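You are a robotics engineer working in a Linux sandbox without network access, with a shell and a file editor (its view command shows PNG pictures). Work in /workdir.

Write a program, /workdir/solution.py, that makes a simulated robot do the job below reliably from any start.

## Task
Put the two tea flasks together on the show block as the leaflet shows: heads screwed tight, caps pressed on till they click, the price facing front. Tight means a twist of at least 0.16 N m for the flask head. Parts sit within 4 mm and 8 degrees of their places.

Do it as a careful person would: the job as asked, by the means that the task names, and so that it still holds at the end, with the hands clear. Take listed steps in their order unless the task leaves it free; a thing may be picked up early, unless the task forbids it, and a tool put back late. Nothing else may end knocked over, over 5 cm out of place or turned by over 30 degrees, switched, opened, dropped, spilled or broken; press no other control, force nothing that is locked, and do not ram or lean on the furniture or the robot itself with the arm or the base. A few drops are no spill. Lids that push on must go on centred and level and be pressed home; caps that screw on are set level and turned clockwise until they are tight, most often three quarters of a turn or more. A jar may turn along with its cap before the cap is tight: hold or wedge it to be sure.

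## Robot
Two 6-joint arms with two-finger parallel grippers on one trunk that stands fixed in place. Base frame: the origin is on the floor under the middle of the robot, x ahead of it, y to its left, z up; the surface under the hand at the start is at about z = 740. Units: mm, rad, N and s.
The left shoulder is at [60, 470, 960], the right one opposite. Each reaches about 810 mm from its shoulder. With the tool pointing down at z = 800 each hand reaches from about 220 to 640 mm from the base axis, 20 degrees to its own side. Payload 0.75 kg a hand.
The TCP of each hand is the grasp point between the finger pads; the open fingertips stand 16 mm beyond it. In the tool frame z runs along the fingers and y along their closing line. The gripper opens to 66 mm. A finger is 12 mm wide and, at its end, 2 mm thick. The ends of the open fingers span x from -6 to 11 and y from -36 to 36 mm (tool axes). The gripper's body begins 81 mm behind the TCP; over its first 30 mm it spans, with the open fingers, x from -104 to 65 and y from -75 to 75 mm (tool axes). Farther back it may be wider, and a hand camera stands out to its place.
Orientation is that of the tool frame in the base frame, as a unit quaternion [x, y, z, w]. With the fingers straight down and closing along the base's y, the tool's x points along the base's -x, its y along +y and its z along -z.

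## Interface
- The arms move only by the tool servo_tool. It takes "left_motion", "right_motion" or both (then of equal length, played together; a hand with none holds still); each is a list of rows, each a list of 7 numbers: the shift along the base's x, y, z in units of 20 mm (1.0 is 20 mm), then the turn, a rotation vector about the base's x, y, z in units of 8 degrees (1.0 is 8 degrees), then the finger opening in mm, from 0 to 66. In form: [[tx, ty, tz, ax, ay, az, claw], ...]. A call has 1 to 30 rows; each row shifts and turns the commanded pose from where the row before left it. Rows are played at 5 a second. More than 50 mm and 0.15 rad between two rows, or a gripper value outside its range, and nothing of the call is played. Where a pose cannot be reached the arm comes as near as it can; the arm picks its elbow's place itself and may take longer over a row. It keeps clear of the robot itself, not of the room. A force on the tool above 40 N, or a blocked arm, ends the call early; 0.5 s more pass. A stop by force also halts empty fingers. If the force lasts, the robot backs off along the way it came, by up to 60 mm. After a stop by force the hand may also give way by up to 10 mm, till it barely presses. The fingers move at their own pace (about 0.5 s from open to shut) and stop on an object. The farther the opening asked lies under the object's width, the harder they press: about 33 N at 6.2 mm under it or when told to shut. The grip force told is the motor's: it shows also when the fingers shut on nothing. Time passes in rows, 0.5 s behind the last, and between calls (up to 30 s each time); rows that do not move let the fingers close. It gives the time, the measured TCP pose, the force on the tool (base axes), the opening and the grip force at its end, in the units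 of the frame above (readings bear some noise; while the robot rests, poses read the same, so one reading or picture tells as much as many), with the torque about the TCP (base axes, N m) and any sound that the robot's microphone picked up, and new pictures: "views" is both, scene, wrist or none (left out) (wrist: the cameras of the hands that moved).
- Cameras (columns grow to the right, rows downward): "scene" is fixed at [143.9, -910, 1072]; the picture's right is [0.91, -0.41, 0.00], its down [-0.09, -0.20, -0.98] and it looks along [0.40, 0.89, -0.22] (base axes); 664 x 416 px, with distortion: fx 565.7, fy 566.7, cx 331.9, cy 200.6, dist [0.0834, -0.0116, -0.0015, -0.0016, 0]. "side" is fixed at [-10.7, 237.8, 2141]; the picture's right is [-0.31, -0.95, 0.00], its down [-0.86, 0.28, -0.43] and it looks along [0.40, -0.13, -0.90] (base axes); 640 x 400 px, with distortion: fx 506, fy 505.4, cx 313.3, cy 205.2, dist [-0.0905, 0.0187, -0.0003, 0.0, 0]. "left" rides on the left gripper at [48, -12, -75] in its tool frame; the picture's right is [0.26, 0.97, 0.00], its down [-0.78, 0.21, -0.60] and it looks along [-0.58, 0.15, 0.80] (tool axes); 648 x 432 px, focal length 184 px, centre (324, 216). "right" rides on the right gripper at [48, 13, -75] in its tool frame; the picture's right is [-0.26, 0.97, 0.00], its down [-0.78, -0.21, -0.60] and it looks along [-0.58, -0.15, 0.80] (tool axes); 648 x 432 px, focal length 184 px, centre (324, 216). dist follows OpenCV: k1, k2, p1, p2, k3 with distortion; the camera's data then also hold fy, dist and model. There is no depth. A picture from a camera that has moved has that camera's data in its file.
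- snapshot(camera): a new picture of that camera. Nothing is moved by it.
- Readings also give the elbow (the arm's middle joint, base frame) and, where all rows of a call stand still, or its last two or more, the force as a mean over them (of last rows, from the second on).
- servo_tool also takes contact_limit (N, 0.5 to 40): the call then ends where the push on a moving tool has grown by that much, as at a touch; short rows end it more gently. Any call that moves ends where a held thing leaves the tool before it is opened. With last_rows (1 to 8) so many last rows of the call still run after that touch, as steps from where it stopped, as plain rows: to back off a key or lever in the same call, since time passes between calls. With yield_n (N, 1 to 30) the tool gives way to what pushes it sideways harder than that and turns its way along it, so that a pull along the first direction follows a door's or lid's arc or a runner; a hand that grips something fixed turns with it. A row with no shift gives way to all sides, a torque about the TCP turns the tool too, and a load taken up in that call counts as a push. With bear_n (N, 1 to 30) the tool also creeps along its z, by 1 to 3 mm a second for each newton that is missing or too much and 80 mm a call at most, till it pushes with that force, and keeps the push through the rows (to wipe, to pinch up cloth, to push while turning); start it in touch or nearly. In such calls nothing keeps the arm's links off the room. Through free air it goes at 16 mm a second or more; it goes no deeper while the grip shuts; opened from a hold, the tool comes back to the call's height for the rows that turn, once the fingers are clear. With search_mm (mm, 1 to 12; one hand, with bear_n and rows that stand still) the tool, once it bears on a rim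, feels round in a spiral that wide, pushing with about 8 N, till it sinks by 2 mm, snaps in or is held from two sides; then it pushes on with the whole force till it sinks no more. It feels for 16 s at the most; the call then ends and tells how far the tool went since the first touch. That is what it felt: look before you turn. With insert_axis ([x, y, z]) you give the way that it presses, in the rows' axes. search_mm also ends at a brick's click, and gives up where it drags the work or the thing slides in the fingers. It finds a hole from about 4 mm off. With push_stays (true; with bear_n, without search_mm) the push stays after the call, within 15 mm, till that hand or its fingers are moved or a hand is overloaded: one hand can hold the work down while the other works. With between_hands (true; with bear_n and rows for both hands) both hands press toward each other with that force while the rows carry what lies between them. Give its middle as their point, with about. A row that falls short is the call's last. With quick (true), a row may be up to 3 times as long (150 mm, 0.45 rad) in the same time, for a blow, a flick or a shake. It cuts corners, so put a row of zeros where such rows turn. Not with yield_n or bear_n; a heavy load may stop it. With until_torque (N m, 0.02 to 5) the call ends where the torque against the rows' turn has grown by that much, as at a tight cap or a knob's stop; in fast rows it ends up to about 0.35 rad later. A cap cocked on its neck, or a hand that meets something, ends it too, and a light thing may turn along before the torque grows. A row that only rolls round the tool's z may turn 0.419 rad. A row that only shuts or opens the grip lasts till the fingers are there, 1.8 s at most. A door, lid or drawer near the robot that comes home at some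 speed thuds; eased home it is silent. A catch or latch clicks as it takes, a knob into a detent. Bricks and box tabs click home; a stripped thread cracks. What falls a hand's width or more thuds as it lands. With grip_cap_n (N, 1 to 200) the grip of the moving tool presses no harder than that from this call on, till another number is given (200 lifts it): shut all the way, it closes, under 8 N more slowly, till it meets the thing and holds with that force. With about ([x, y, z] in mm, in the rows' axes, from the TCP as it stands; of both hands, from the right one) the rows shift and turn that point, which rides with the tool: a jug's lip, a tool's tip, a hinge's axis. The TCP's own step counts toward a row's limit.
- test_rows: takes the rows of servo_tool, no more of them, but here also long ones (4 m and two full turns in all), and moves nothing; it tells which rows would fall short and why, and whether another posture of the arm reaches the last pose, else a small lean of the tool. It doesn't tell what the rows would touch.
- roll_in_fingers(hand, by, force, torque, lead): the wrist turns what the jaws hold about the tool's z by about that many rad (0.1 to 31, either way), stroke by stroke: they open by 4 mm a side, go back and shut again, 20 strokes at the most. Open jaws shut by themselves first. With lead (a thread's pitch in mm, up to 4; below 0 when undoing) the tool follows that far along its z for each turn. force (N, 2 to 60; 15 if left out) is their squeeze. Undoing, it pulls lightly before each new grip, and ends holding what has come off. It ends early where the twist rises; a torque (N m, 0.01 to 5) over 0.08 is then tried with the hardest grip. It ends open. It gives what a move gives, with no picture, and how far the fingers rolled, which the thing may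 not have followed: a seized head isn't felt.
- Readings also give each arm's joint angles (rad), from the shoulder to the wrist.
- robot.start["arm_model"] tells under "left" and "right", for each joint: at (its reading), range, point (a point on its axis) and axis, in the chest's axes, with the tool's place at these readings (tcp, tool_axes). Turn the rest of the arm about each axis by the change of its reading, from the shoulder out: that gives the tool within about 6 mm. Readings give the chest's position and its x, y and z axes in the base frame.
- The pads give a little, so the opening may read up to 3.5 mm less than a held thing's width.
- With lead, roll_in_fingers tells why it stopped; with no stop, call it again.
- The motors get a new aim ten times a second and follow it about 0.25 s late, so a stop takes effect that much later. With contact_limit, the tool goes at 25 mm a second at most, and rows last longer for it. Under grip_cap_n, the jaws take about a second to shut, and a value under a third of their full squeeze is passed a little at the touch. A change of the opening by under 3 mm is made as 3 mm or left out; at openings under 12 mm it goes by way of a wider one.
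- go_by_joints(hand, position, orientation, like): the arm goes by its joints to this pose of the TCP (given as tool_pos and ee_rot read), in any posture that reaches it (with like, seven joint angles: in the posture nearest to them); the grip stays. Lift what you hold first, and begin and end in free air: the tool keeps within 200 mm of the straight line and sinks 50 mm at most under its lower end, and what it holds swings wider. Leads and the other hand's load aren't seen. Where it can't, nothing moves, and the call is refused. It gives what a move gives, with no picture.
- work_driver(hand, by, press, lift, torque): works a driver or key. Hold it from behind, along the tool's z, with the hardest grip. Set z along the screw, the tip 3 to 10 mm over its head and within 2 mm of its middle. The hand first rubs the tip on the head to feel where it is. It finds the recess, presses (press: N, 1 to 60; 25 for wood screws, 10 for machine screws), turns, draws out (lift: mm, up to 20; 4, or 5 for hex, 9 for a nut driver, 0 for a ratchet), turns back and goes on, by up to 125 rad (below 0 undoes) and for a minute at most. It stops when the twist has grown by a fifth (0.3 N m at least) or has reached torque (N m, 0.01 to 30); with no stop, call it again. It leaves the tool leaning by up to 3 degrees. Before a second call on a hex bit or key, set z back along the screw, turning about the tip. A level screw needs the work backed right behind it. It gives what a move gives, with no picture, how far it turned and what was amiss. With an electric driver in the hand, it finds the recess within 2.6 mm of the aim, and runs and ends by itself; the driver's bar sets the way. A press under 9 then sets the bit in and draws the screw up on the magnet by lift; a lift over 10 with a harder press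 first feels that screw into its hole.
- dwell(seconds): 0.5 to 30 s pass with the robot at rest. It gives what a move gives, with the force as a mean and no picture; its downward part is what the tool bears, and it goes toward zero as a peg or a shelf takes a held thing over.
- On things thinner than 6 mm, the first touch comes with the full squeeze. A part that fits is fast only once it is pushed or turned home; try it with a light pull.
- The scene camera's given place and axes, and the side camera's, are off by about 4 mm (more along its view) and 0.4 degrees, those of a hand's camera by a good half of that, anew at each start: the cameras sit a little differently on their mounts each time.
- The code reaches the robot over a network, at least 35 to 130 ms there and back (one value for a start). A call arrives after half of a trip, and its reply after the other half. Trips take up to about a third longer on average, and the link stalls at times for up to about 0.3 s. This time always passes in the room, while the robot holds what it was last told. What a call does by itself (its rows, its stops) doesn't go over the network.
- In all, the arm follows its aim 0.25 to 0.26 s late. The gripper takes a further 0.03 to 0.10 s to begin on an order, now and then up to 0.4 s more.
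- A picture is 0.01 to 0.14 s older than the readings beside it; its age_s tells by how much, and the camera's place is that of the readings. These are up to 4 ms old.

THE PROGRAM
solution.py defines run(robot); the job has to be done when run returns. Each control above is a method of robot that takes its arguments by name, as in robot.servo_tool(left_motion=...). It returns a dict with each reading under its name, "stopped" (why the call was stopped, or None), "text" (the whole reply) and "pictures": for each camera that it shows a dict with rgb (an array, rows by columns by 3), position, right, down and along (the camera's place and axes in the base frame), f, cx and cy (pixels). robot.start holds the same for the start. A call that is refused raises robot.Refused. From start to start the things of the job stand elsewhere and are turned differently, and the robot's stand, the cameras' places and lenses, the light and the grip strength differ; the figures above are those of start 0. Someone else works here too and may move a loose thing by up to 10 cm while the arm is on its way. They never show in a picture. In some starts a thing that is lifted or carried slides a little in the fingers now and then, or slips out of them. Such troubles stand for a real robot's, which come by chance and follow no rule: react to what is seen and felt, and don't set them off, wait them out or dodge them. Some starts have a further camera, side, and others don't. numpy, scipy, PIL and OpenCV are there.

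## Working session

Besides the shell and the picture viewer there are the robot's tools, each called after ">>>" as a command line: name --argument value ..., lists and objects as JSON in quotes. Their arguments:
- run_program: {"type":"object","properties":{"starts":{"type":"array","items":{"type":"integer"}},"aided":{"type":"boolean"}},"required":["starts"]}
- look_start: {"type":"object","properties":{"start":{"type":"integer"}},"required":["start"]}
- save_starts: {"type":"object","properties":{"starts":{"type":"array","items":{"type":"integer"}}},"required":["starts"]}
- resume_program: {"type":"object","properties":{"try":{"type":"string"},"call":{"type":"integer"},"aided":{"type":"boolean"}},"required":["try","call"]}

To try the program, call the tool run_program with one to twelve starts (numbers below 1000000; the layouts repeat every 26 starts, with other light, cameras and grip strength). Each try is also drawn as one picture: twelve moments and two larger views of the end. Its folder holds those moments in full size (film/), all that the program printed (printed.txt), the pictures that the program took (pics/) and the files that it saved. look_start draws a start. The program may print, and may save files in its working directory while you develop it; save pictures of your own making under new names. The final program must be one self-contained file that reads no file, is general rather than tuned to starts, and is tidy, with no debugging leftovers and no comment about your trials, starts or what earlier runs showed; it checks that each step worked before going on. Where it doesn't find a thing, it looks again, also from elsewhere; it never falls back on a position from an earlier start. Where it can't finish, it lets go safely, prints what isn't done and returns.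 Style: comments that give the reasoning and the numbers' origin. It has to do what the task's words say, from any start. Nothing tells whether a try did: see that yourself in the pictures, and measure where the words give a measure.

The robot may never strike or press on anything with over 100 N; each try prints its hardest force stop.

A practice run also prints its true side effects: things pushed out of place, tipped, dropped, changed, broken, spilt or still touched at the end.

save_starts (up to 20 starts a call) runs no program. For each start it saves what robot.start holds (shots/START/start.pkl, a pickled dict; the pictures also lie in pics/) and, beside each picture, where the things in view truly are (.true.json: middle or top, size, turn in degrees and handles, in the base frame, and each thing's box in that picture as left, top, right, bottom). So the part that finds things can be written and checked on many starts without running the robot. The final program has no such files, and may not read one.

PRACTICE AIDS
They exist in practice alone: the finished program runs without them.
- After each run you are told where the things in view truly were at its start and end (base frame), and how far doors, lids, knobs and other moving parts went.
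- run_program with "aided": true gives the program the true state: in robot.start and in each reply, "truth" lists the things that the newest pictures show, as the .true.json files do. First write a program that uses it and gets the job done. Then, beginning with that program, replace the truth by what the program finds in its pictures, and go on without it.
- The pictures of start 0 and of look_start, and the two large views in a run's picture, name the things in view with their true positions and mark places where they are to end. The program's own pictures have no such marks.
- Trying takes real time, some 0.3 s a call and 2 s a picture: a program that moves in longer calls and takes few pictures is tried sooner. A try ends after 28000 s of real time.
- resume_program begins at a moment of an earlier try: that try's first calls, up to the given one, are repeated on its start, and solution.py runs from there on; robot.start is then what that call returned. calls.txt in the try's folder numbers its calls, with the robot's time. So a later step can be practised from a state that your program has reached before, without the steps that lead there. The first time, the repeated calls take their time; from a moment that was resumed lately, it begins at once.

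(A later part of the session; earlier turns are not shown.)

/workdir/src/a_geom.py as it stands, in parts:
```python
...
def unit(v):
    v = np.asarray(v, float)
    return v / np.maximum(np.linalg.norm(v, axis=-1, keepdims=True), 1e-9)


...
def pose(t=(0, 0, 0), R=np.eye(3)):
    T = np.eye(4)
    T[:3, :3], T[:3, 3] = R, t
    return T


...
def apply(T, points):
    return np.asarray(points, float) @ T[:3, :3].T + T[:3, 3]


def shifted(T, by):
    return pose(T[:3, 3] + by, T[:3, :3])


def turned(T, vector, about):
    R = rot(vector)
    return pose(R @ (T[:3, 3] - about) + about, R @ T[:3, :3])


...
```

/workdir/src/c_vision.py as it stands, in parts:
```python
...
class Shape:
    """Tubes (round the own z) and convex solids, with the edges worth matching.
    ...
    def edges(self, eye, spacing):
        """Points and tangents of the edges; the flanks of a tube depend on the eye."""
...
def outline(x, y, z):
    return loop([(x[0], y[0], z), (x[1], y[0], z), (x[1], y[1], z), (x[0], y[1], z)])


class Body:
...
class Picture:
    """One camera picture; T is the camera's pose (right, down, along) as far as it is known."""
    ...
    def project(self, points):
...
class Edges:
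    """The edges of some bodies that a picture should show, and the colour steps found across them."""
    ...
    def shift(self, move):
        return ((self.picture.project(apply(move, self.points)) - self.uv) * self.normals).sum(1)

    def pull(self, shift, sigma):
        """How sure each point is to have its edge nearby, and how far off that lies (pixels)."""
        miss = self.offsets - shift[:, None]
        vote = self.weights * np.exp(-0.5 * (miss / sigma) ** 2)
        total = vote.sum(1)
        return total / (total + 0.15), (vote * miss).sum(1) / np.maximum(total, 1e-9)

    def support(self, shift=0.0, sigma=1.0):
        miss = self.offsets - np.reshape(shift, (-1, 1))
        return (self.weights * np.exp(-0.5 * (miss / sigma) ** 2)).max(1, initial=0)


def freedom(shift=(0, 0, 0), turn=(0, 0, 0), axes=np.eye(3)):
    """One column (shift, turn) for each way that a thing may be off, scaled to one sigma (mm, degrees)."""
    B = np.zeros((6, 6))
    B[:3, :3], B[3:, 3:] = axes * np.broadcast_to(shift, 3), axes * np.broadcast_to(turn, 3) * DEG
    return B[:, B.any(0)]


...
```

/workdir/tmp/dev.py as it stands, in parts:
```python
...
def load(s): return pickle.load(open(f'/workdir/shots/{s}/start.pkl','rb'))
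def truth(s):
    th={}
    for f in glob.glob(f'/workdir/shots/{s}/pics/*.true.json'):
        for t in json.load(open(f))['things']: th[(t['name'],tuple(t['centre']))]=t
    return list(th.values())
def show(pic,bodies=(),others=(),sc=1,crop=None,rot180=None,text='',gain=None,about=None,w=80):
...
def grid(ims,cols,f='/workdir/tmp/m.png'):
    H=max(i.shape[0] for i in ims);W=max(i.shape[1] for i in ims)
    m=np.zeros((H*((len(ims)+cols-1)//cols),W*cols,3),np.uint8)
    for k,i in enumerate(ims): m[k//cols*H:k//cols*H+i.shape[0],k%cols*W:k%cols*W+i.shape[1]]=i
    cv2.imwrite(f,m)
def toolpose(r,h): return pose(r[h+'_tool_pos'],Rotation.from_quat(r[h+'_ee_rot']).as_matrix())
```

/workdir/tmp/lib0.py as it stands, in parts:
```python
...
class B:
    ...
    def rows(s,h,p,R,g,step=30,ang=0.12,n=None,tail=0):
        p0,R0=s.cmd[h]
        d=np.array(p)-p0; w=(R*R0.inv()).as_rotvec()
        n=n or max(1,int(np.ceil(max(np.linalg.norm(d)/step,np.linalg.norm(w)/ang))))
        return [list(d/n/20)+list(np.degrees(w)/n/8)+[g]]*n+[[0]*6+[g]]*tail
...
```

```bash
cd /workdir; cat tmp/dev.py; echo ------; cat tmp/kin.py; echo ------; cat tmp/lib0.py; echo -----; cat solution.py; echo -----; cat tmp/t1.py; echo ----; cat tmp/t3.py
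```

```text
import glob,pickle,time,sys,json
for _f in sorted(glob.glob('/workdir/src/[a-z]_*.py')): exec(compile(open(_f).read(),_f,'exec'))
np.set_printoptions(precision=2,suppress=True,linewidth=170)
def load(s): return pickle.load(open(f'/workdir/shots/{s}/start.pkl','rb'))
def truth(s):
    th={}
    for f in glob.glob(f'/workdir/shots/{s}/pics/*.true.json'):
        for t in json.load(open(f))['things']: th[(t['name'],tuple(t['centre']))]=t
    return list(th.values())
def show(pic,bodies=(),others=(),sc=1,crop=None,rot180=None,text='',gain=None,about=None,w=80):
    im=pic.rgb[...,::-1]; gain=gain or 200/np.percentile(im,97)
    im=cv2.resize(np.clip(255*(im*gain/255)**.8,0,255).astype(np.uint8),None,fx=sc,fy=sc,interpolation=cv2.INTER_CUBIC)
    if len(bodies):
        e=Edges(pic,bodies,others,3); s=e.support()
        for (u,v),k in zip(e.uv,s): cv2.circle(im,(int((u+.5)*sc),int((v+.5)*sc)),1 if sc>1.9 else 0,(255,0,255) if k>.3 else (0,0,255),-1)
    if about is not None:
        u,v=pic.project(np.array(about,float)).clip(w,pic.size-w).astype(int); crop=(u-w,v-w,u+w,v+w)
    if crop: im=im[int(crop[1]*sc):int(crop[3]*sc),int(crop[0]*sc):int(crop[2]*sc)]
    if rot180 is None: rot180=pic.dist is None
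    im=(im[::-1,::-1] if rot180 else im).copy()
    cv2.putText(im,str(text),(3,14),0,.45,(0,255,255)); return im
def grid(ims,cols,f='/workdir/tmp/m.png'):
    H=max(i.shape[0] for i in ims);W=max(i.shape[1] for i in ims)
    m=np.zeros((H*((len(ims)+cols-1)//cols),W*cols,3),np.uint8)
    for k,i in enumerate(ims): m[k//cols*H:k//cols*H+i.shape[0],k%cols*W:k%cols*W+i.shape[1]]=i
    cv2.imwrite(f,m)
def toolpose(r,h): return pose(r[h+'_tool_pos'],Rotation.from_quat(r[h+'_ee_rot']).as_matrix())
------
import numpy as np
from scipy.spatial.transform import Rotation as Rot
SH={'left':np.array([60,470,960.]),'right':np.array([60,-470,960.])}
SG={'left':np.array([-1,1,1,-1,1,-1.]),'right':np.array([1,1,1,1,1,1.])}
def Rz(a): c,s=np.cos(a),np.sin(a); return np.array([[c,-s,0],[s,c,0],[0,0,1]])
def Ry(a): c,s=np.cos(a),np.sin(a); return np.array([[c,0,s],[0,1,0],[-s,0,c]])
def Rx(a): c,s=np.cos(a),np.sin(a); return np.array([[1,0,0],[0,c,-s],[0,s,c]])
UP=np.array([59.55,0,300]); L1=np.linalg.norm(UP); A1=np.arctan2(59.55,300); L2=300.; L3=199.7
def fk(h,q,jac=False):
    R0=Rz(q[0]);R1=R0@Ry(q[1]);R2=R1@Ry(q[2]);R3=R2@Rz(q[3]);R4=R3@Ry(q[4]);R=R4@Rz(q[5])
    e=SH[h]+R1@UP; w=e+R2[:,2]*L2; p=w+R[:,2]*L3
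    if not jac: return p,R
    A=np.array([[0,0,1],R0[:,1],R1[:,1],R2[:,2],R3[:,1],R[:,2]]);P=np.array([SH[h],SH[h],e,w,w,w])
    return p,R,np.vstack([np.cross(A,p-P).T,A.T])
def ik(h,p,R,near=None):
    w=p-L3*R[:,2]-SH[h]; q0=np.arctan2(w[1],w[0]); r=np.hypot(w[0],w[1]); d=np.linalg.norm(w)
    c=np.clip((d*d-L1*L1-L2*L2)/(2*L1*L2),-1,1); b=np.arccos(c)
    a=np.arctan2(r,w[2])-np.arctan2(L2*np.sin(b),L1+L2*np.cos(b))
    q1=a-A1;q2=b+A1
    M=(Rz(q0)@Ry(q1+q2)).T@R
    q4=np.arccos(np.clip(M[2,2],-1,1));q3=np.arctan2(M[1,2],M[0,2]);q5=np.arctan2(M[2,1],-M[2,0])
    return np.array([q0,q1,q2,q3,q4,q5])
def qread(h,r): return np.array(r[h+'_joint angles'])[[0,1,3,4,5,6]]*SG[h]
------
import numpy as np, pickle, os
from scipy.spatial.transform import Rotation as Rot
np.set_printoptions(precision=2, suppress=True, linewidth=160)
DOWN=Rot.from_quat([0,1,0,0])
def ori(yaw=0,pitch=0,roll=0):
    return Rot.from_euler('z',yaw,degrees=True)*Rot.from_euler('y',-pitch,degrees=True)*Rot.from_euler('x',roll,degrees=True)*DOWN
SH={'left':np.array([60,470,960.]),'right':np.array([60,-470,960.])}
def radial(h,p,pitch,dyaw=0,roll=0):
    d=np.array(p)-SH[h]
    return ori(np.degrees(np.arctan2(d[1],d[0]))+dyaw,pitch)*Rot.from_euler('z',roll,degrees=True)
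def wr(h,p,R): return np.linalg.norm(np.array(p)-199.7*R.apply([0,0,1])-SH[h])
def minpitch(h,p,lo=0,lim=585,dyaw=0):
    for a in range(lo,90):
        if wr(h,p,radial(h,p,a,dyaw))<=lim: return a
    return 80
class B:
    def __init__(s,robot):
        s.r=robot; s.last=robot.start; s.g={'left':66,'right':66}; s.log=[]
        s.cmd={h:s.pose(h) for h in s.g}
    def pose(s,h): return np.array(s.last[h+'_tool_pos']),Rot.from_quat(s.last[h+'_ee_rot'])
    def rows(s,h,p,R,g,step=30,ang=0.12,n=None,tail=0):
        p0,R0=s.cmd[h]
        d=np.array(p)-p0; w=(R*R0.inv()).as_rotvec()
        n=n or max(1,int(np.ceil(max(np.linalg.norm(d)/step,np.linalg.norm(w)/ang))))
        return [list(d/n/20)+list(np.degrees(w)/n/8)+[g]]*n+[[0]*6+[g]]*tail
    def move(s,h,p,R,g=None,views='none',step=30,tail=0,tag='',**k):
        if g is not None: s.g[h]=g
        rows=s.rows(h,p,R,s.g[h],step=step,tail=tail)
        while len(rows)>30:
            s.last=s.r.servo_tool(**{h+'_motion':rows[:30]},views='none',**k); rows=rows[30:]
        s.last=s.r.servo_tool(**{h+'_motion':rows},views=views,**k)
        s.cmd[h]=(np.array(p,float),R)
        q,Q=s.pose(h)
        print(tag,h[0],np.array(p,float).round(1),'err',q-np.array(p),np.degrees((Q*R.inv()).as_rotvec()),'F',s.last[h+'_contact_force'],'t',s.last['time_s'],s.last['stopped'])
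        s.log.append(dict(tag=tag,h=h,cmd=(np.array(p,float),R.as_matrix()),r=s.last))
        return s.last
    def save(s): pickle.dump((s.r.start,s.log),open('log.pkl','wb'))
-----
exec(open('/workdir/tmp/lib0.py').read())
def run(robot):
    b=B(robot)
    T=robot.start['truth']
    for h,sg in [('right',-1),('left',1)]:
        home=b.pose(h)
        def f(n): return np.array([t for t in T if t['name']==n and (t['centre'][1]*sg>0 or n=='price sign')][0]['centre'])
        for n,dz in [('flask boot',45),('carry ring',40),('spout cap',45),('tea strainer',55),('flask head',50),('tea flask',95),('price sign',55),('seat',40),('slot',40)]:
            c=f(n) if n not in('seat','slot') else (np.array([590,sg*50,770.]) if n=='seat' else np.array([530,0,770.]))
            d=c-SH[h]; d[2]=0; d/=np.linalg.norm(d)
            p=c+[0,0,dz]+d*(20 if n!='seat' else 0)
            a=minpitch(h,p); hi=p.copy(); hi[2]=935; hi-=d*40
            b.move(h,hi,radial(h,hi,minpitch(h,hi)),views='wrist',tag=n+' hi',tail=1)
            b.move(h,p,radial(h,p,a),views='wrist',tag=n,tail=1)
            b.move(h,hi,radial(h,hi,minpitch(h,hi)))
        p=np.array([560,sg*60,850.]); R=radial(h,p,40)
        b.move(h,p,R,views='wrist',tag='step',tail=1)
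        if h=='right':
          for ax in range(3):
            for s in [1]*5+[-1]*7:
                p=p+np.eye(3)[ax]*s*1.5
                b.move(h,p,R,tag='step')
        b.move(h,*home)
    b.save()
-----
from dev import *
st,log=pickle.load(open('../runs/006_start0/log.pkl','rb'))
L=[l for l in log if l['r'].get('pictures')]
MAT=Shape(solids=[box((-170,170),(-430,430),(-1,0))],lines=outline((-170,170),(-430,430),0),step=(1,0,-1))
BLK=Shape(solids=[box((-62.5,62.5),(-115,115),(0,12))],lines=outline((-62.5,62.5),(-115,115),0)+outline((-62.5,62.5),(-115,115),12),step=(-1,0,1))
F=np.array([(9.6,33,17),(.5,33,17),(-19,40,-55),(-17,40,-85),(24,41,-85),(30,41,-50),(20,39,-36),(9.6,36,17),(.5,36,17),(-17,62,-85),(24,62,-85),(30,62,-50),(20,56,-36),(-19,62,-55)])
FIN=Shape(solids=[F,F*[1,-1,1],box((-30,22),(-75,75),(-110,-74))])
W=[Body(MAT,pose((553,0,748))),Body(BLK,pose((575.5,0,748)))]
ims=[]
for i,l in enumerate(L):
    h=l['h'];p=Picture(l['r']['pictures'][h]);T=toolpose(l['r'],h); M=inv(T)@p.T
    M[:3,3]+=np.array([1.43,-.77,-3.33]) if h=='left' else np.array([-1.43,-.76,3.33]); p.T=T@M
    p.screens=[Body(FIN,inv(M))]
    t=time.time()
    f=Fit([p],W,[],T[:3,3],freedom(8,4),stages=((50,True),(25,True),(10,True),(4,True)))
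    p.T=inv(f.move)@p.T; E=inv(T)@p.T@inv(M)
    print(i,h[0],l['tag'][:14].ljust(14),'world',(p.T@inv(M))[:3,3]-T[:3,3],'tool',E[:3,3],rotvec(E)/DEG,f.count,round(f.support,2),np.sqrt(np.diag(f.covariance))[:3].round(1),round(time.time()-t,2))
    if i in [0,2,3,13,14,15,19,33,34]: ims.append(show(p,W,text=i))
grid(ims,3)
----
from dev import *
from scipy.optimize import least_squares
lines=np.array([[(0.2,33.2,15),(-24,40,-46)],[(8.6,33.05,16.6),(1.2,33.05,16.6)],[(18.2,55.5,-29.5),(9.6,34,15.8)],[(7.5,37.5,-26),(10.2,39.9,-39.5)],[(11,40.1,-41.3),(20,40.4,-50.3)],[(17,40.7,-53.5),(3,40.3,-53.5)],[(-16.9,40,-58),(-16.9,40,-66)]],float)
def nominal(h):
    s=-1 if h=='left' else 1
    return pose((47.7,12.7*s,-75.45),Rotation.from_euler('ZYX',[90+14.85*s,0,-36.65],degrees=True).as_matrix())
pics=[];Ms=[];hs=[]
for s in range(26):
    for h in ['left','right']:
        p=Picture(load(s)['pictures'][h]);p.T=nominal(h);pics.append(p);hs.append(h)
MIR=np.diag([1,-1,1,1.])
def bodies(lines):
    S=Shape(lines=lines,step=(1,1,1)); return [Body(S,np.eye(4)),Body(S,MIR)]
for it in range(4):
    B=bodies(lines);data=[];A=[]
    for p,h in zip(pics,hs):
        p.T=nominal(h)
        best=None
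        for z in ([-1,0,1]):
            f=Fit([p],B,[],p.eye,freedom((1.5,1.5,4),.4,p.T[:3,:3]),stages=((16,True),(6,True),(3,True)),start=[0,0,z,0,0,0])
            if best is None or f.support>best.support: best=f
        f=best;p.T=inv(f.move)@p.T;A.append(np.r_[(inv(nominal(h))@p.T)[:3,3],rotvec(inv(nominal(h))@p.T)/DEG,f.support])
        rec=[]
        for k,l in enumerate(lines):
            e=Edges(p,bodies([l]),[],3);sure,miss=e.pull(np.zeros(len(e.uv)),1.0);ok=sure>.6
            P=e.points*np.where(e.owners[:,None]==1,[1,-1,1],1);t=(P-l[0])@(l[1]-l[0])/np.sum((l[1]-l[0])**2)
            rec.append((np.full(ok.sum(),k),t[ok],1-2*e.owners[ok],(e.uv+miss[:,None]*e.normals)[ok],e.normals[ok]))
        data.append([np.concatenate(x) for x in zip(*rec)])
    A=np.array(A);print('mean',A.mean(0),'sd',A.std(0),'minsup',A[:,-1].min())
    if it==3: break
    def res(x):
        Ls=lines+x[:42].reshape(7,2,3);r=[x[:42]*.3,(Ls[1,:,1]-33.05)*50,(Ls[1,:,2]-16)*50]
        for i,(k,t,s,uv,n) in enumerate(data):
            c=x[42+6*i:48+6*i];T=nominal(hs[i])@pose(c[:3],rot(c[3:]*DEG))
            X=(Ls[k,0]+(Ls[k,1]-Ls[k,0])*t[:,None]);X[:,1]*=s;Y=apply(inv(T),X)
            r+=[((Y[:,:2]/Y[:,2:]*184.5+[323.5,215.5]-uv)*n).sum(1)*.7,c/[1.5,1.5,4,.3,.3,.3]]
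        return np.concatenate(r)
    s=least_squares(res,np.r_[np.zeros(42),A[:,:6].ravel()],loss='soft_l1',f_scale=.5,max_nfev=6)
    lines=lines+s.x[:42].reshape(7,2,3);print(np.sqrt(np.mean(s.fun**2)),lines.round(1).tolist())
print(A[:6])
grid([show(pics[i],B,text=i) for i in [0,1,2,5,6,13,18,22,35]],3)
```

View /workdir/start0/pics/000_scene.png

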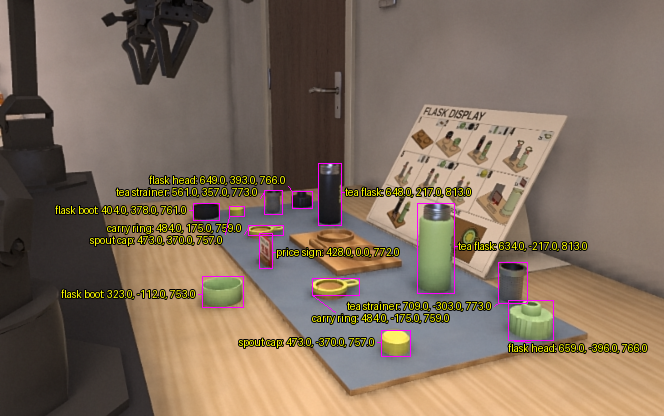

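```bash
cd /workdir; ls runs/005_start1 runs/005_start1/pics runs/006_start0 ; ls runs/006_start0/pics | head -60; cat tmp/mont.py; cat shots/0/pics/*scene.true.json | head -80
```

```text
runs/005_start1:
calls.txt
film
film.png
pics
printed.txt
solution.py

runs/005_start1/pics:
000_left.json
000_left.png
000_right.json
000_right.png
000_scene.json
000_scene.png
000_side.json
000_side.png
002_right.json
002_right.png
003_right.json
003_right.png
005_right.json
005_right.png
006_right.json
006_right.png
007_right.json
007_right.png
008_right.json
008_right.png
010_right.json
010_right.png
011_right.json
011_right.png
012_right.json
012_right.png
018_left.json
018_left.png
019_left.json
019_left.png
020_left.json
020_left.png
021_left.json
021_left.png
023_left.json
023_left.png
024_left.json
024_left.png
025_left.json
025_left.png
026_left.json
026_left.png
027_left.json
027_left.png

runs/006_start0:
calls.txt
film
film.png
log.pkl
pics
printed.txt
solution.py
000_left.json
000_left.png
000_right.json
000_right.png
000_scene.json
000_scene.png
000_side.json
000_side.png
001_right.json
001_right.png
002_right.json
002_right.png
005_right.json
005_right.png
006_right.json
006_right.png
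009_right.json
009_right.png
010_right.json
010_right.png
013_right.json
013_right.png
014_right.json
014_right.png
017_right.json
017_right.png
018_right.json
018_right.png
020_right.json
020_right.png
022_right.json
022_right.png
024_right.json
024_right.png
025_right.json
025_right.png
028_right.json
028_right.png
029_right.json
029_right.png
032_right.json
032_right.png
033_right.json
033_right.png
036_right.json
036_right.png
080_left.json
080_left.png
081_left.json
081_left.png
084_left.json
084_left.png
085_left.json
085_left.png
088_left.json
088_left.png
089_left.json
089_left.png
092_left.json
092_left.png
import sys
from PIL import Image, ImageDraw
# usage: mont.py cols scale rot180 [crop=l,t,r,b] files...
a=sys.argv[1:]; cols=int(a[0]); sc=float(a[1]); rot=int(a[2]); a=a[3:]
crop=None
if a[0].startswith('crop='): crop=tuple(int(x) for x in a[0][5:].split(',')); a=a[1:]
ims=[]
for f in a:
    i=Image.open(f).convert('RGB')
    if crop: i=i.crop(crop)
    if rot: i=i.rotate(180)
    i=i.resize((int(i.width*sc),int(i.height*sc)),Image.LANCZOS)
    ImageDraw.Draw(i).text((3,3),f.split('/')[-1],fill=(255,255,0)); ims.append(i)
W=max(i.width for i in ims);H=max(i.height for i in ims)
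m=Image.new('RGB',(W*cols,H*((len(ims)+cols-1)//cols)))
for k,i in enumerate(ims): m.paste(i,((k%cols)*W,(k//cols)*H))
m.save('/workdir/tmp/m.png')
{"time_s": 0.0, "things": [{"name": "flask boot", "centre": [404.0, 378.0, 761.0], "size": [59.0, 59.0, 26.0], "yaw": -73.0, "tilt": 0, "foot_top_z": [748.0, 774.0], "box": [193, 203, 219, 220]}, {"name": "tea flask", "centre": [648.0, 217.0, 813.0], "size": [52.0, 52.0, 130.0], "yaw": 51.0, "tilt": 0, "foot_top_z": [748.0, 878.0], "box": [318, 163, 341, 225]}, {"name": "tea strainer", "centre": [561.0, 357.0, 773.0], "size": [40.0, 40.0, 50.0], "yaw": 26.0, "tilt": 0, "foot_top_z": [748.0, 798.0], "box": [264, 190, 282, 214]}, {"name": "carry ring", "centre": [484.0, 175.0, 759.0], "size": [76.0, 54.0, 7.0], "yaw": 0.0, "tilt": 0, "foot_top_z": [756.0, 762.0], "box": [248, 225, 283, 235]}, {"name": "flask boot", "centre": [323.0, -112.0, 753.0], "size": [59.0, 59.0, 26.0], "yaw": 39.0, "tilt": 0, "foot_top_z": [740.0, 766.0], "box": [202, 276, 243, 307]}, {"name": "tea flask", "centre": [634.0, -217.0, 813.0], "size": [52.0, 52.0, 130.0], "yaw": 39.0, "tilt": 0, "foot_top_z": [748.0, 878.0], "box": [417, 203, 454, 293]}, {"name": "tea strainer", "centre": [709.0, -303.0, 773.0], "size": [40.0, 40.0, 50.0], "yaw": -123.0, "tilt": 0, "foot_top_z": [748.0, 798.0], "box": [498, 262, 527, 303]}, {"name": "carry ring", "centre": [484.0, -175.0, 759.0], "size": [76.0, 54.0, 7.0], "yaw": 0.0, "tilt": 0, "foot_top_z": [756.0, 762.0], "box": [312, 278, 359, 295]}, {"name": "price sign", "centre": [428.0, 0.0, 772.0], "size": [58.0, 3.0, 48.0], "yaw": -90.0, "tilt": 0, "foot_top_z": [748.0, 796.0], "box": [259, 233, 272, 268]}, {"name": "flask head", "centre": [649.0, 393.0, 766.0], "size": [52.0, 52.0, 37.0], "yaw": -23.0, "tilt": 0,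 "foot_top_z": [748.0, 785.0], "box": [292, 191, 312, 208]}, {"name": "spout cap", "centre": [473.0, 370.0, 757.0], "size": [34.0, 34.0, 18.0], "yaw": -90.0, "tilt": 0, "foot_top_z": [748.0, 766.0], "box": [229, 206, 244, 216]}, {"name": "flask head", "centre": [659.0, -396.0, 766.0], "size": [52.0, 52.0, 37.0], "yaw": 137.0, "tilt": 0, "foot_top_z": [748.0, 785.0], "box": [508, 300, 553, 340]}, {"name": "spout cap", "centre": [473.0, -370.0, 757.0], "size": [34.0, 34.0, 18.0], "yaw": -90.0, "tilt": 0, "foot_top_z": [748.0, 766.0], "box": [381, 330, 410, 356]}]}
```

```bash
cd /workdir/tmp; cat > v1.py <<'E'
from dev import *
st,log=pickle.load(open('../runs/006_start0/log.pkl','rb'))
L=[l for l in log if l['r'].get('pictures')]
for i,l in enumerate(L): print(i,l['h'],l['tag'],l['cmd'][0])
ims=[show(Picture(L[i]['r']['pictures'][L[i]['h']]),sc=2,crop=(170,110,480,330),text=f"{i} {L[i]['tag']}") for i in [1,3,5,7,9,11]]
grid(ims,2)
ims=[show(Picture(L[i]['r']['pictures'][L[i]['h']]),sc=2,crop=(150,100,500,350),text=f"{i} {L[i]['tag']}") for i in [13,15,17,18,34,36]]
grid(ims,2,'/workdir/tmp/m2.png')
E
python3 v1.py
```

```text
0 right flask boot hi [ 311.16 -128.12  935.  ]
1 right flask boot [334.84 -95.88 798.  ]
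2 right carry ring hi [ 467.58 -186.42  935.  ]
3 right carry ring [ 500.42 -163.58  799.  ]
4 right spout cap hi [ 453.56 -374.71  935.  ]
5 right spout cap [ 492.44 -365.29  802.  ]
6 right tea strainer hi [ 689.63 -307.98  935.  ]
7 right tea strainer [ 728.37 -298.02  828.  ]
8 right flask head hi [ 639.15 -398.45  935.  ]
9 right flask head [ 678.85 -393.55  816.  ]
10 right tea flask hi [ 615.7  -225.07  935.  ]
11 right tea flask [ 652.3  -208.93  908.  ]
12 right price sign hi [415.67 -15.75 935.  ]
13 right price sign [440.33  15.75 827.  ]
14 right seat hi [558.65 -74.84 935.  ]
15 right seat [590. -50. 810.]
16 right slot hi [515.86 -14.14 935.  ]
17 right slot [544.14  14.14 810.  ]
18 right step [560. -60. 850.]
19 left flask boot hi [384.68 383.17 935.  ]
20 left flask boot [423.32 372.83 806.  ]
21 left carry ring hi [467.58 186.42 935.  ]
22 left carry ring [500.42 163.58 799.  ]
23 left spout cap hi [453.56 374.71 935.  ]
24 left spout cap [492.44 365.29 802.  ]
25 left tea strainer hi [541.49 361.4  935.  ]
26 left tea strainer [580.51 352.6  828.  ]
27 left flask head hi [629.17 395.59 935.  ]
28 left flask head [668.83 390.41 816.  ]
29 left tea flask hi [629.63 224.9  935.  ]
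30 left tea flask [666.37 209.1  908.  ]
31 left price sign hi [415.67  15.75 935.  ]
32 left price sign [440.33 -15.75 827.  ]
33 left seat hi [558.65  74.84 935.  ]
34 left seat [590.  50. 810.]
35 left slot hi [515.86  14.14 935.  ]
36 left slot [544.14 -14.14 810.  ]
37 left step [560.  60. 850.]
```

View /workdir/tmp/m.png

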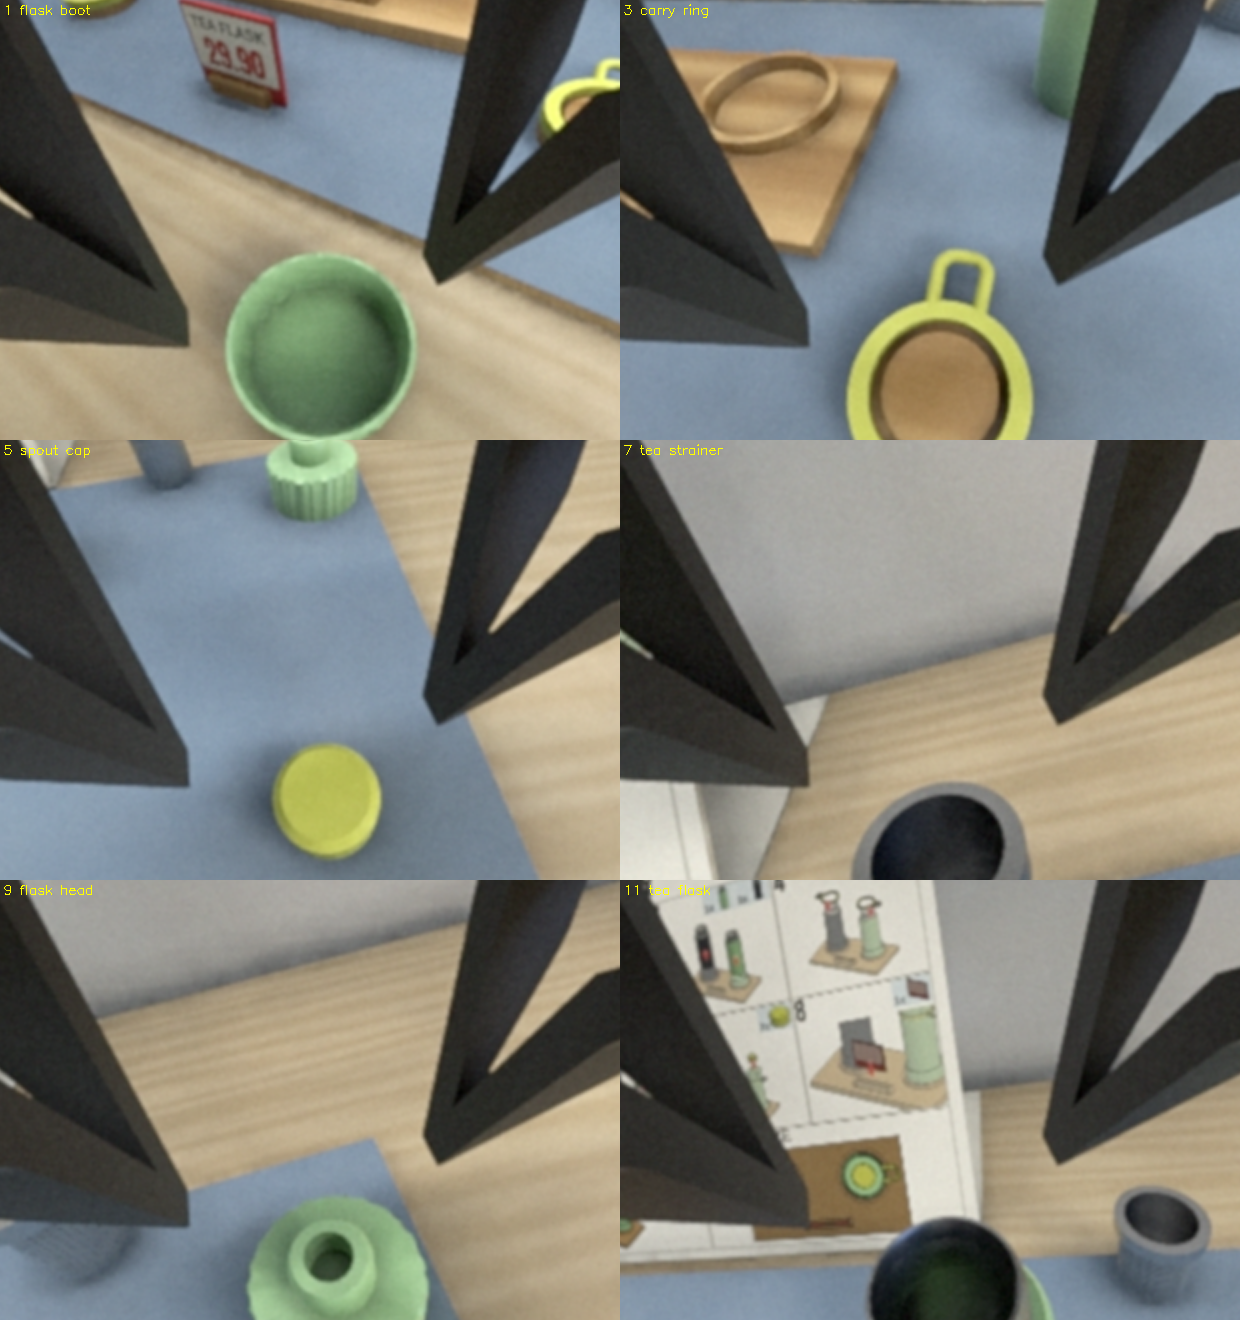

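View /workdir/tmp/m2.png

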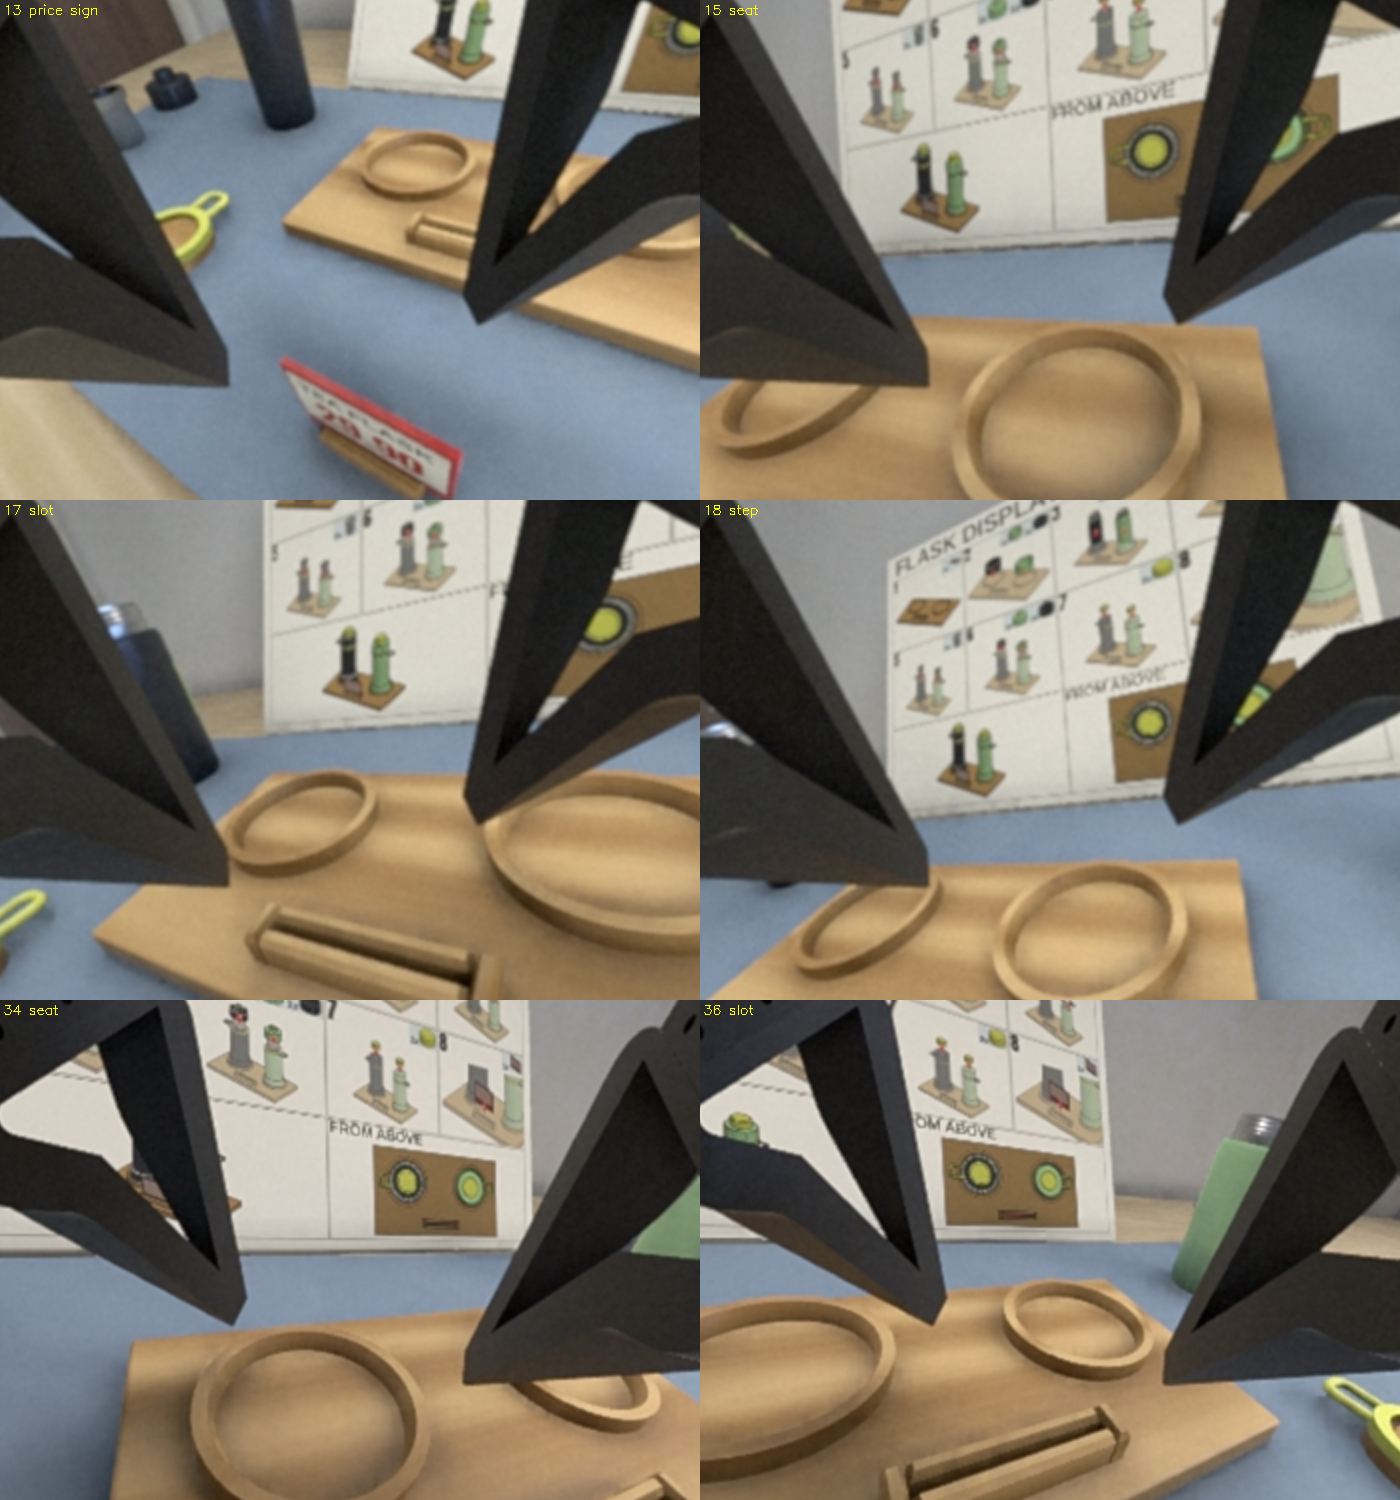

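```bash
cd /workdir/tmp; cat > v1.py <<'E'
from dev import *
st,log=pickle.load(open('../runs/006_start0/log.pkl','rb'))
L=[l for l in log if l['r'].get('pictures')]
def S(i,crop,sc=4): return show(Picture(L[i]['r']['pictures'][L[i]['h']]),sc=sc,crop=crop,text=f"{i} {L[i]['tag']}")
grid([show(Picture(L[i]['r']['pictures'][L[i]['h']]),sc=2,crop=(170,0,480,230),text=f"{i} {L[i]['tag']}") for i in [7,9,11,26,28,30]],2)
E
python3 v1.py
```

```text
(no output)
```

View /workdir/tmp/m.png

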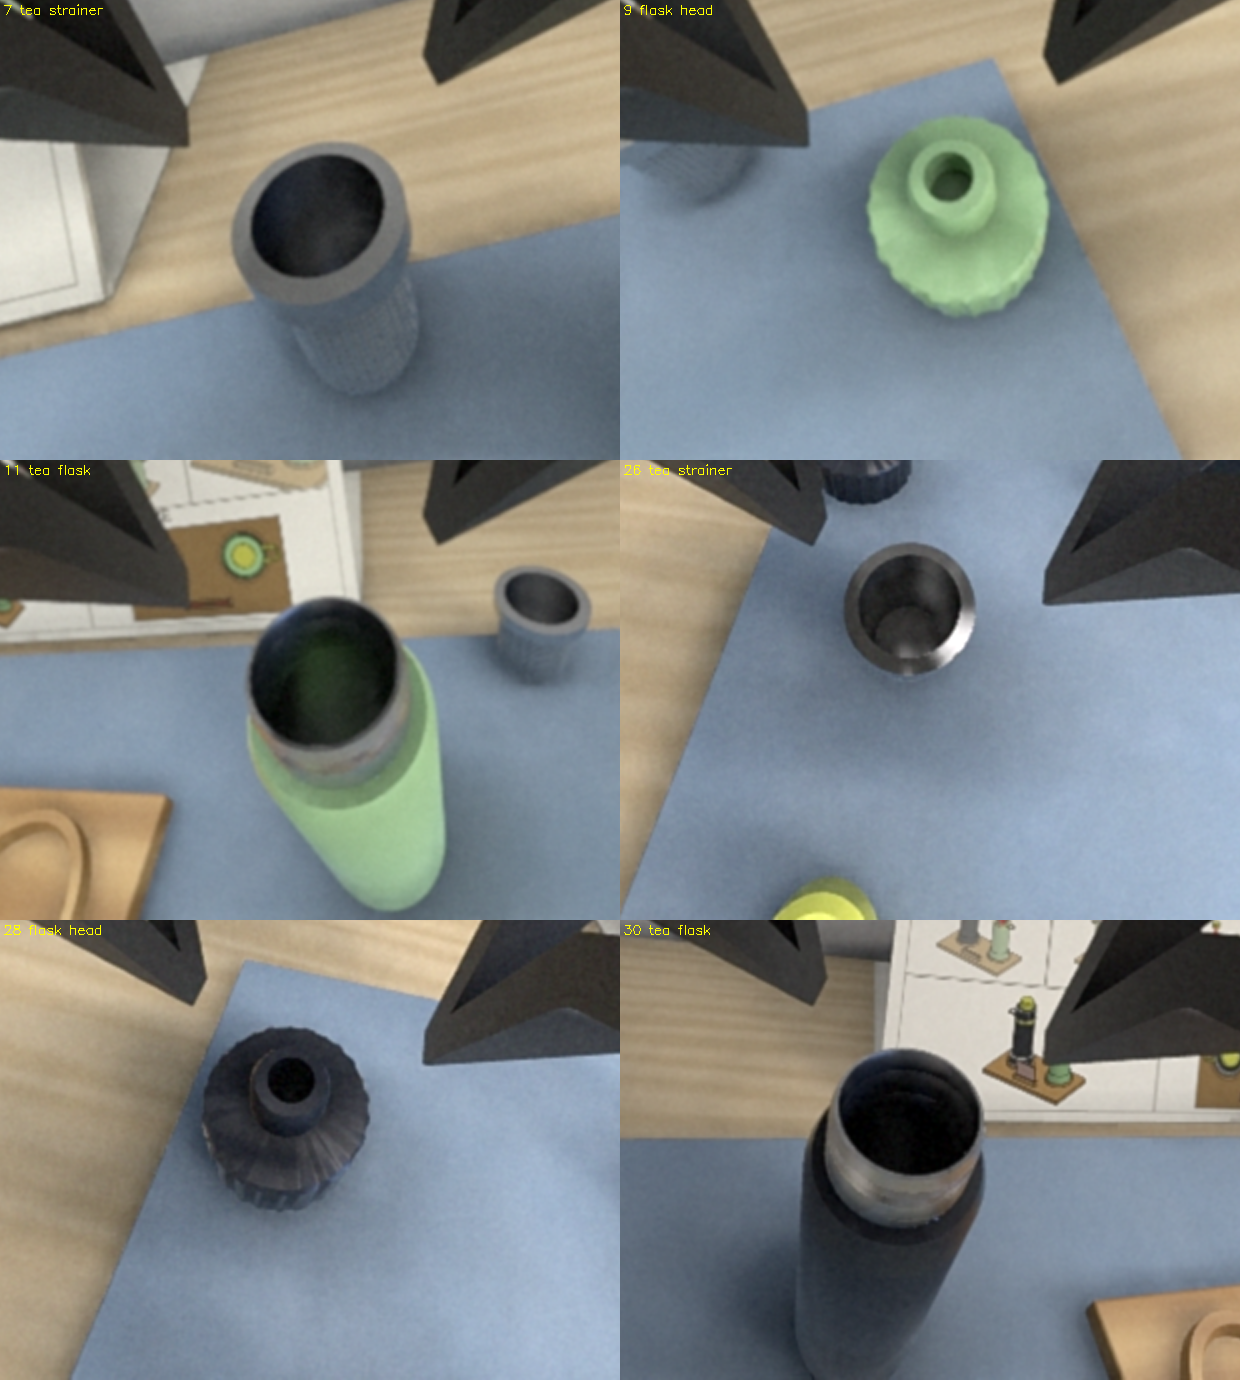

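```bash
cd /workdir/tmp; cat > bundle.py <<'E'
from dev import *
from scipy.spatial import cKDTree
def nominal(h):
    s=-1 if h=='left' else 1
    return pose((47.7,12.7*s,-75.45),Rotation.from_euler('ZYX',[90+14.85*s,0,-36.65],degrees=True).as_matrix())
F=np.array([(9.6,33,17),(.5,33,17),(-25,40,-48),(-17,40,-85),(24,41,-85),(30,41,-50),(20,39,-36),(9.6,36,17),(.5,36,17),(-17,62,-85),(24,62,-85),(30,62,-50),(20,56,-30),(-19,62,-55)])
FIN=Shape(solids=[F,F*[1,-1,1],box((-30,22),(-75,75),(-110,-74))])
def allpts(bodies,eye,sp):
    return np.vstack([apply(b.T,b.shape.edges(apply(np.linalg.inv(b.T),eye),s)[0]) for b,s in zip(bodies,sp)])
def bundle(P,sd,build,pics,reaches=(6,4,3,3,2,2),camsd=(5,2),extra=None):
    keys=[k for k in P if sd.get(k,2)>0]; P0=dict(P); n=len(keys); N=n+6*len(pics)
    for reach in reaches:
        B=build(P); Bs=[build({**P,k:P[k]+1e-4}) for k in keys]
        H=np.zeros((N,N));g=np.zeros(N);rows=[]
        for i,p in enumerate(pics):
            sp=[max(1,3*np.linalg.norm(apply(np.linalg.inv(b.T),p.eye))/p.f[0]) for b in B]
            e=Edges(p,B,[],reach); A=allpts(B,p.eye,sp); idx=cKDTree(A).query(e.points)[1]
            J=np.zeros((len(idx),n+6))
            for j,b in enumerate(Bs):
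                A2=allpts(b,p.eye,sp)
                if len(A2)==len(A): J[:,j]=((p.project(A2[idx])-e.uv)*e.normals).sum(1)/1e-4
            for j in range(6):
                d=np.eye(6)[j]*1e-3; J[:,n+j]=e.shift(shifted(turned(np.eye(4),d[3:]*DEG,p.eye),d[:3]))/1e-3
            rows.append((e,J,np.r_[np.arange(n),n+6*i+np.arange(6)]))
        x=np.zeros(N); pr=np.r_[[1/sd.get(k,2)**2 for k in keys],np.tile(np.repeat(1/np.array(camsd)**2,3),len(pics))]
        x0=np.r_[[P0[k]-P[k] for k in keys],np.zeros(N-n)]
        for sig in np.geomspace(reach/2,max(.5,reach/6),5):
            H=np.diag(pr);g=pr*(x0-x)
            for e,J,ix in rows:
                sure,miss=e.pull(J@x[ix],sig);w=sure/(2*sig)**2
                H[np.ix_(ix,ix)]+=(J.T*w)@J;g[ix]+=J.T@(w*miss)
            x+=np.linalg.solve(H,g)
        for j,k in enumerate(keys): P[k]+=x[j]
        for i,p in enumerate(pics):
            d=x[n+6*i:n+6*i+6]; p.T=inv(shifted(turned(np.eye(4),d[3:]*DEG,p.eye),d[:3]))@p.T
        print('reach',reach,'support',np.mean(np.concatenate([e.support(J@x[ix]) for e,J,ix in rows])).round(3))
    C=np.sqrt(np.diag(np.linalg.inv(H)))
    print(' '.join(f'{k}={P[k]:.2f}({C[j]:.2f})' for j,k in enumerate(keys)))
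    return P
E
cat > t4.py <<'E'
from bundle import *
st,log=pickle.load(open('../runs/006_start0/log.pkl','rb'))
L=[l for l in log if l['r'].get('pictures')]
P=dict(mx=553,mhx=170,mhy=430,bx=575.5,bhx=62.5,bhy=115,bh=12,sx=597,sy=55,sri=33,sro=37,sh=8,
 br=29.5,bri=27.5,bh2=26,fr=26,fs=112,fn=20,fni=18.5,fh=130,tr=16,tc=20,tl=44,ti=15,th=50,rr=27,ri=21,rz=762,hr=25.6,hh=23,hs=12,hi=6,ht=37,cr=17,ch=18)
sd={}
T={(t['name'],int(np.sign(t['centre'][1]))):t for t in truth(0)}
for (n,s),t in T.items():
    for a in (0,1):
        k=f"{n.split()[-1]}{s}{'xy'[a]}";P[k]=t['centre'][a]-(11 if n=='carry ring' and a==0 else 0);sd[k]=.3 if not(n=='carry ring' and a==0) else 1
for k in ['bh2','fh','th','ht','ch','rz']: sd[k]=.3
for k in ['sx','sy','fs']: sd[k]=5
def build(P):
    g=lambda *k:[P[x] for x in k]
    X=(-P['mhx'],P['mhx']);Y=(-P['mhy'],P['mhy'])
    B=[Body(Shape(solids=[box(X,Y,(-1,0))],lines=outline(X,Y,0),step=(1,0,-1)[::1]),pose((P['mx'],0,748)))]
    B[0].shape.step=unit((1,0,-1))
    X=(-P['bhx'],P['bhx']);Y=(-P['bhy'],P['bhy'])
    B.append(Body(Shape(solids=[box(X,Y,(0,P['bh']))],lines=outline(X,Y,0)+outline(X,Y,P['bh']),step=(-1,0,1)),pose((P['bx'],0,748))))
    S={}
    seat=Shape(tubes=[(*g('sri','sro'),0,P['sh'])],circles=[(P['sri'],P['sh']),(P['sro'],P['sh']),(P['sro'],0.3),(P['sri'],0.3)])
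    S['boot']=Shape(tubes=[(*g('bri','br'),0,P['bh2'])],circles=[(P['br'],P['bh2']),(P['bri'],P['bh2']),(P['br'],.3)])
    S['flask']=Shape(tubes=[(0,P['fr'],0,P['fs']),(*g('fni','fn'),*g('fs','fh'))],circles=[g('fr','fs'),(P['fr'],.3),g('fn','fs'),g('fn','fh'),g('fni','fh')])
    S['strainer']=Shape(tubes=[(0,P['tr'],0,P['tl']),(*g('ti','tc'),*g('tl','th'))],circles=[g('tc','th'),g('ti','th'),g('tc','tl'),(P['tr'],.3)])
    S['ring']=Shape(tubes=[(*g('ri','rr'),756,P['rz'])],circles=[g('rr','rz'),g('ri','rz'),(P['rr'],756)])
    S['head']=Shape(tubes=[(0,P['hr'],0,P['hh']),(*g('hi','hs'),*g('hh','ht'))],circles=[g('hr','hh'),(P['hr'],.3),g('hs','ht'),g('hi','ht'),g('hs','hh')])
    S['cap']=Shape(tubes=[(0,P['cr'],0,P['ch'])],circles=[g('cr','ch'),(P['cr'],.3)])
    for s in (1,-1):
        B.append(Body(seat,pose((P['sx'],s*P['sy'],748+P['bh']))))
        for n in S: B.append(Body(S[n],pose((P[f'{n}{s}x'],P[f'{n}{s}y'],0 if n=='ring' else 740 if (n,s)==('boot',-1) else 748))))
    return B
B=build(P);pics=[]
for i,l in enumerate(L):
    h=l['h'];p=Picture(l['r']['pictures'][h]);Tt=toolpose(l['r'],h); M=inv(Tt)@p.T
    M[:3,3]+=np.array([1.43,-.77,-3.33]) if h=='left' else np.array([-1.43,-.76,3.33]); p.T=Tt@M
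    p.screens=[Body(FIN,inv(M))]
    f=Fit([p],B[:2],[],Tt[:3,3],freedom(8,4),stages=((50,True),(25,True),(10,True),(4,True)));p.T=inv(f.move)@p.T
    best=None
    for r in [(30,15,6),(15,6),(6,)]:
        f=Fit([p],B,[],Tt[:3,3],freedom(8,3),stages=[(x,True) for x in r]+[(3,False)])
        if best is None or f.support>best.support: best=f
    p.T=inv(best.move)@p.T;pics.append(p);print(i,round(best.support,2),end='; ')
P=bundle(P,sd,build,pics)
B=build(P)
pickle.dump((P,[p.T for p in pics]),open('b4.pkl','wb'))
grid([show(pics[i],B,sc=2,crop=(170,40,480,290),text=i) for i in [1,7,9,11,15,26]],2)
E
time python3 t4.py
```

```text
0 0.66; 1 0.65; 2 0.7; 3 0.54; 4 0.72; 5 0.69; 6 0.63; 7 0.64; 8 0.6; 9 0.56; 10 0.59; 11 0.58; 12 0.68; 13 0.62; 14 0.62; 15 0.47; 16 0.63; 17 0.53; 18 0.54; 19 0.76; 20 0.72; 21 0.73; 22 0.56; 23 0.75; 24 0.72; 25 0.81; 26 0.76; 27 0.67; 28 0.7; 29 0.59; 30 0.6; 31 0.74; 32 0.7; 33 0.67; 34 0.52; 35 0.66; 36 0.56; 37 0.58; reach 6 support 0.688
reach 4 support 0.706
reach 3 support 0.717
reach 3 support 0.718
reach 2 support 0.725
reach 2 support 0.713
mx=552.45(0.11) mhx=169.21(0.07) mhy=429.37(0.13) bx=575.54(0.11) bhx=62.39(0.04) bhy=114.92(0.06) bh=10.27(0.06) sx=593.40(0.11) sy=58.29(0.04) sri=33.11(0.03) sro=33.14(0.03) sh=6.64(0.05) br=29.30(0.05) bri=27.80(0.05) bh2=25.67(0.13) fr=25.52(0.03) fs=108.90(0.09) fn=17.94(0.04) fni=17.97(0.05) fh=129.63(0.08) tr=15.59(0.07) tc=20.14(0.04) tl=41.54(0.16) ti=15.27(0.05) th=49.58(0.10) rr=27.32(0.05) ri=20.80(0.05) rz=761.49(0.08) hr=25.83(0.04) hh=23.61(0.11) hs=10.73(0.05) hi=6.40(0.05) ht=36.68(0.10) cr=16.94(0.05) ch=15.86(0.16) boot1x=404.06(0.13) boot1y=378.07(0.14) flask1x=648.25(0.13) flask1y=217.39(0.09) strainer1x=561.00(0.13) strainer1y=357.09(0.12) ring1x=472.98(0.12) ring1y=175.21(0.11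) boot-1x=323.21(0.14) boot-1y=-112.00(0.15) flask-1x=634.00(0.12) flask-1y=-217.27(0.10) strainer-1x=709.00(0.14) strainer-1y=-302.84(0.12) ring-1x=472.94(0.13) ring-1y=-175.11(0.12) sign0x=428.00(0.30) sign0y=0.00(0.30) head1x=648.91(0.14) head1y=392.95(0.13) cap1x=472.78(0.13) cap1y=369.87(0.13) head-1x=658.97(0.13) head-1y=-396.00(0.13) cap-1x=472.86(0.16) cap-1y=-370.10(0.16)
real	0m50.383s
user	0m51.060s
sys	0m0.352s
```

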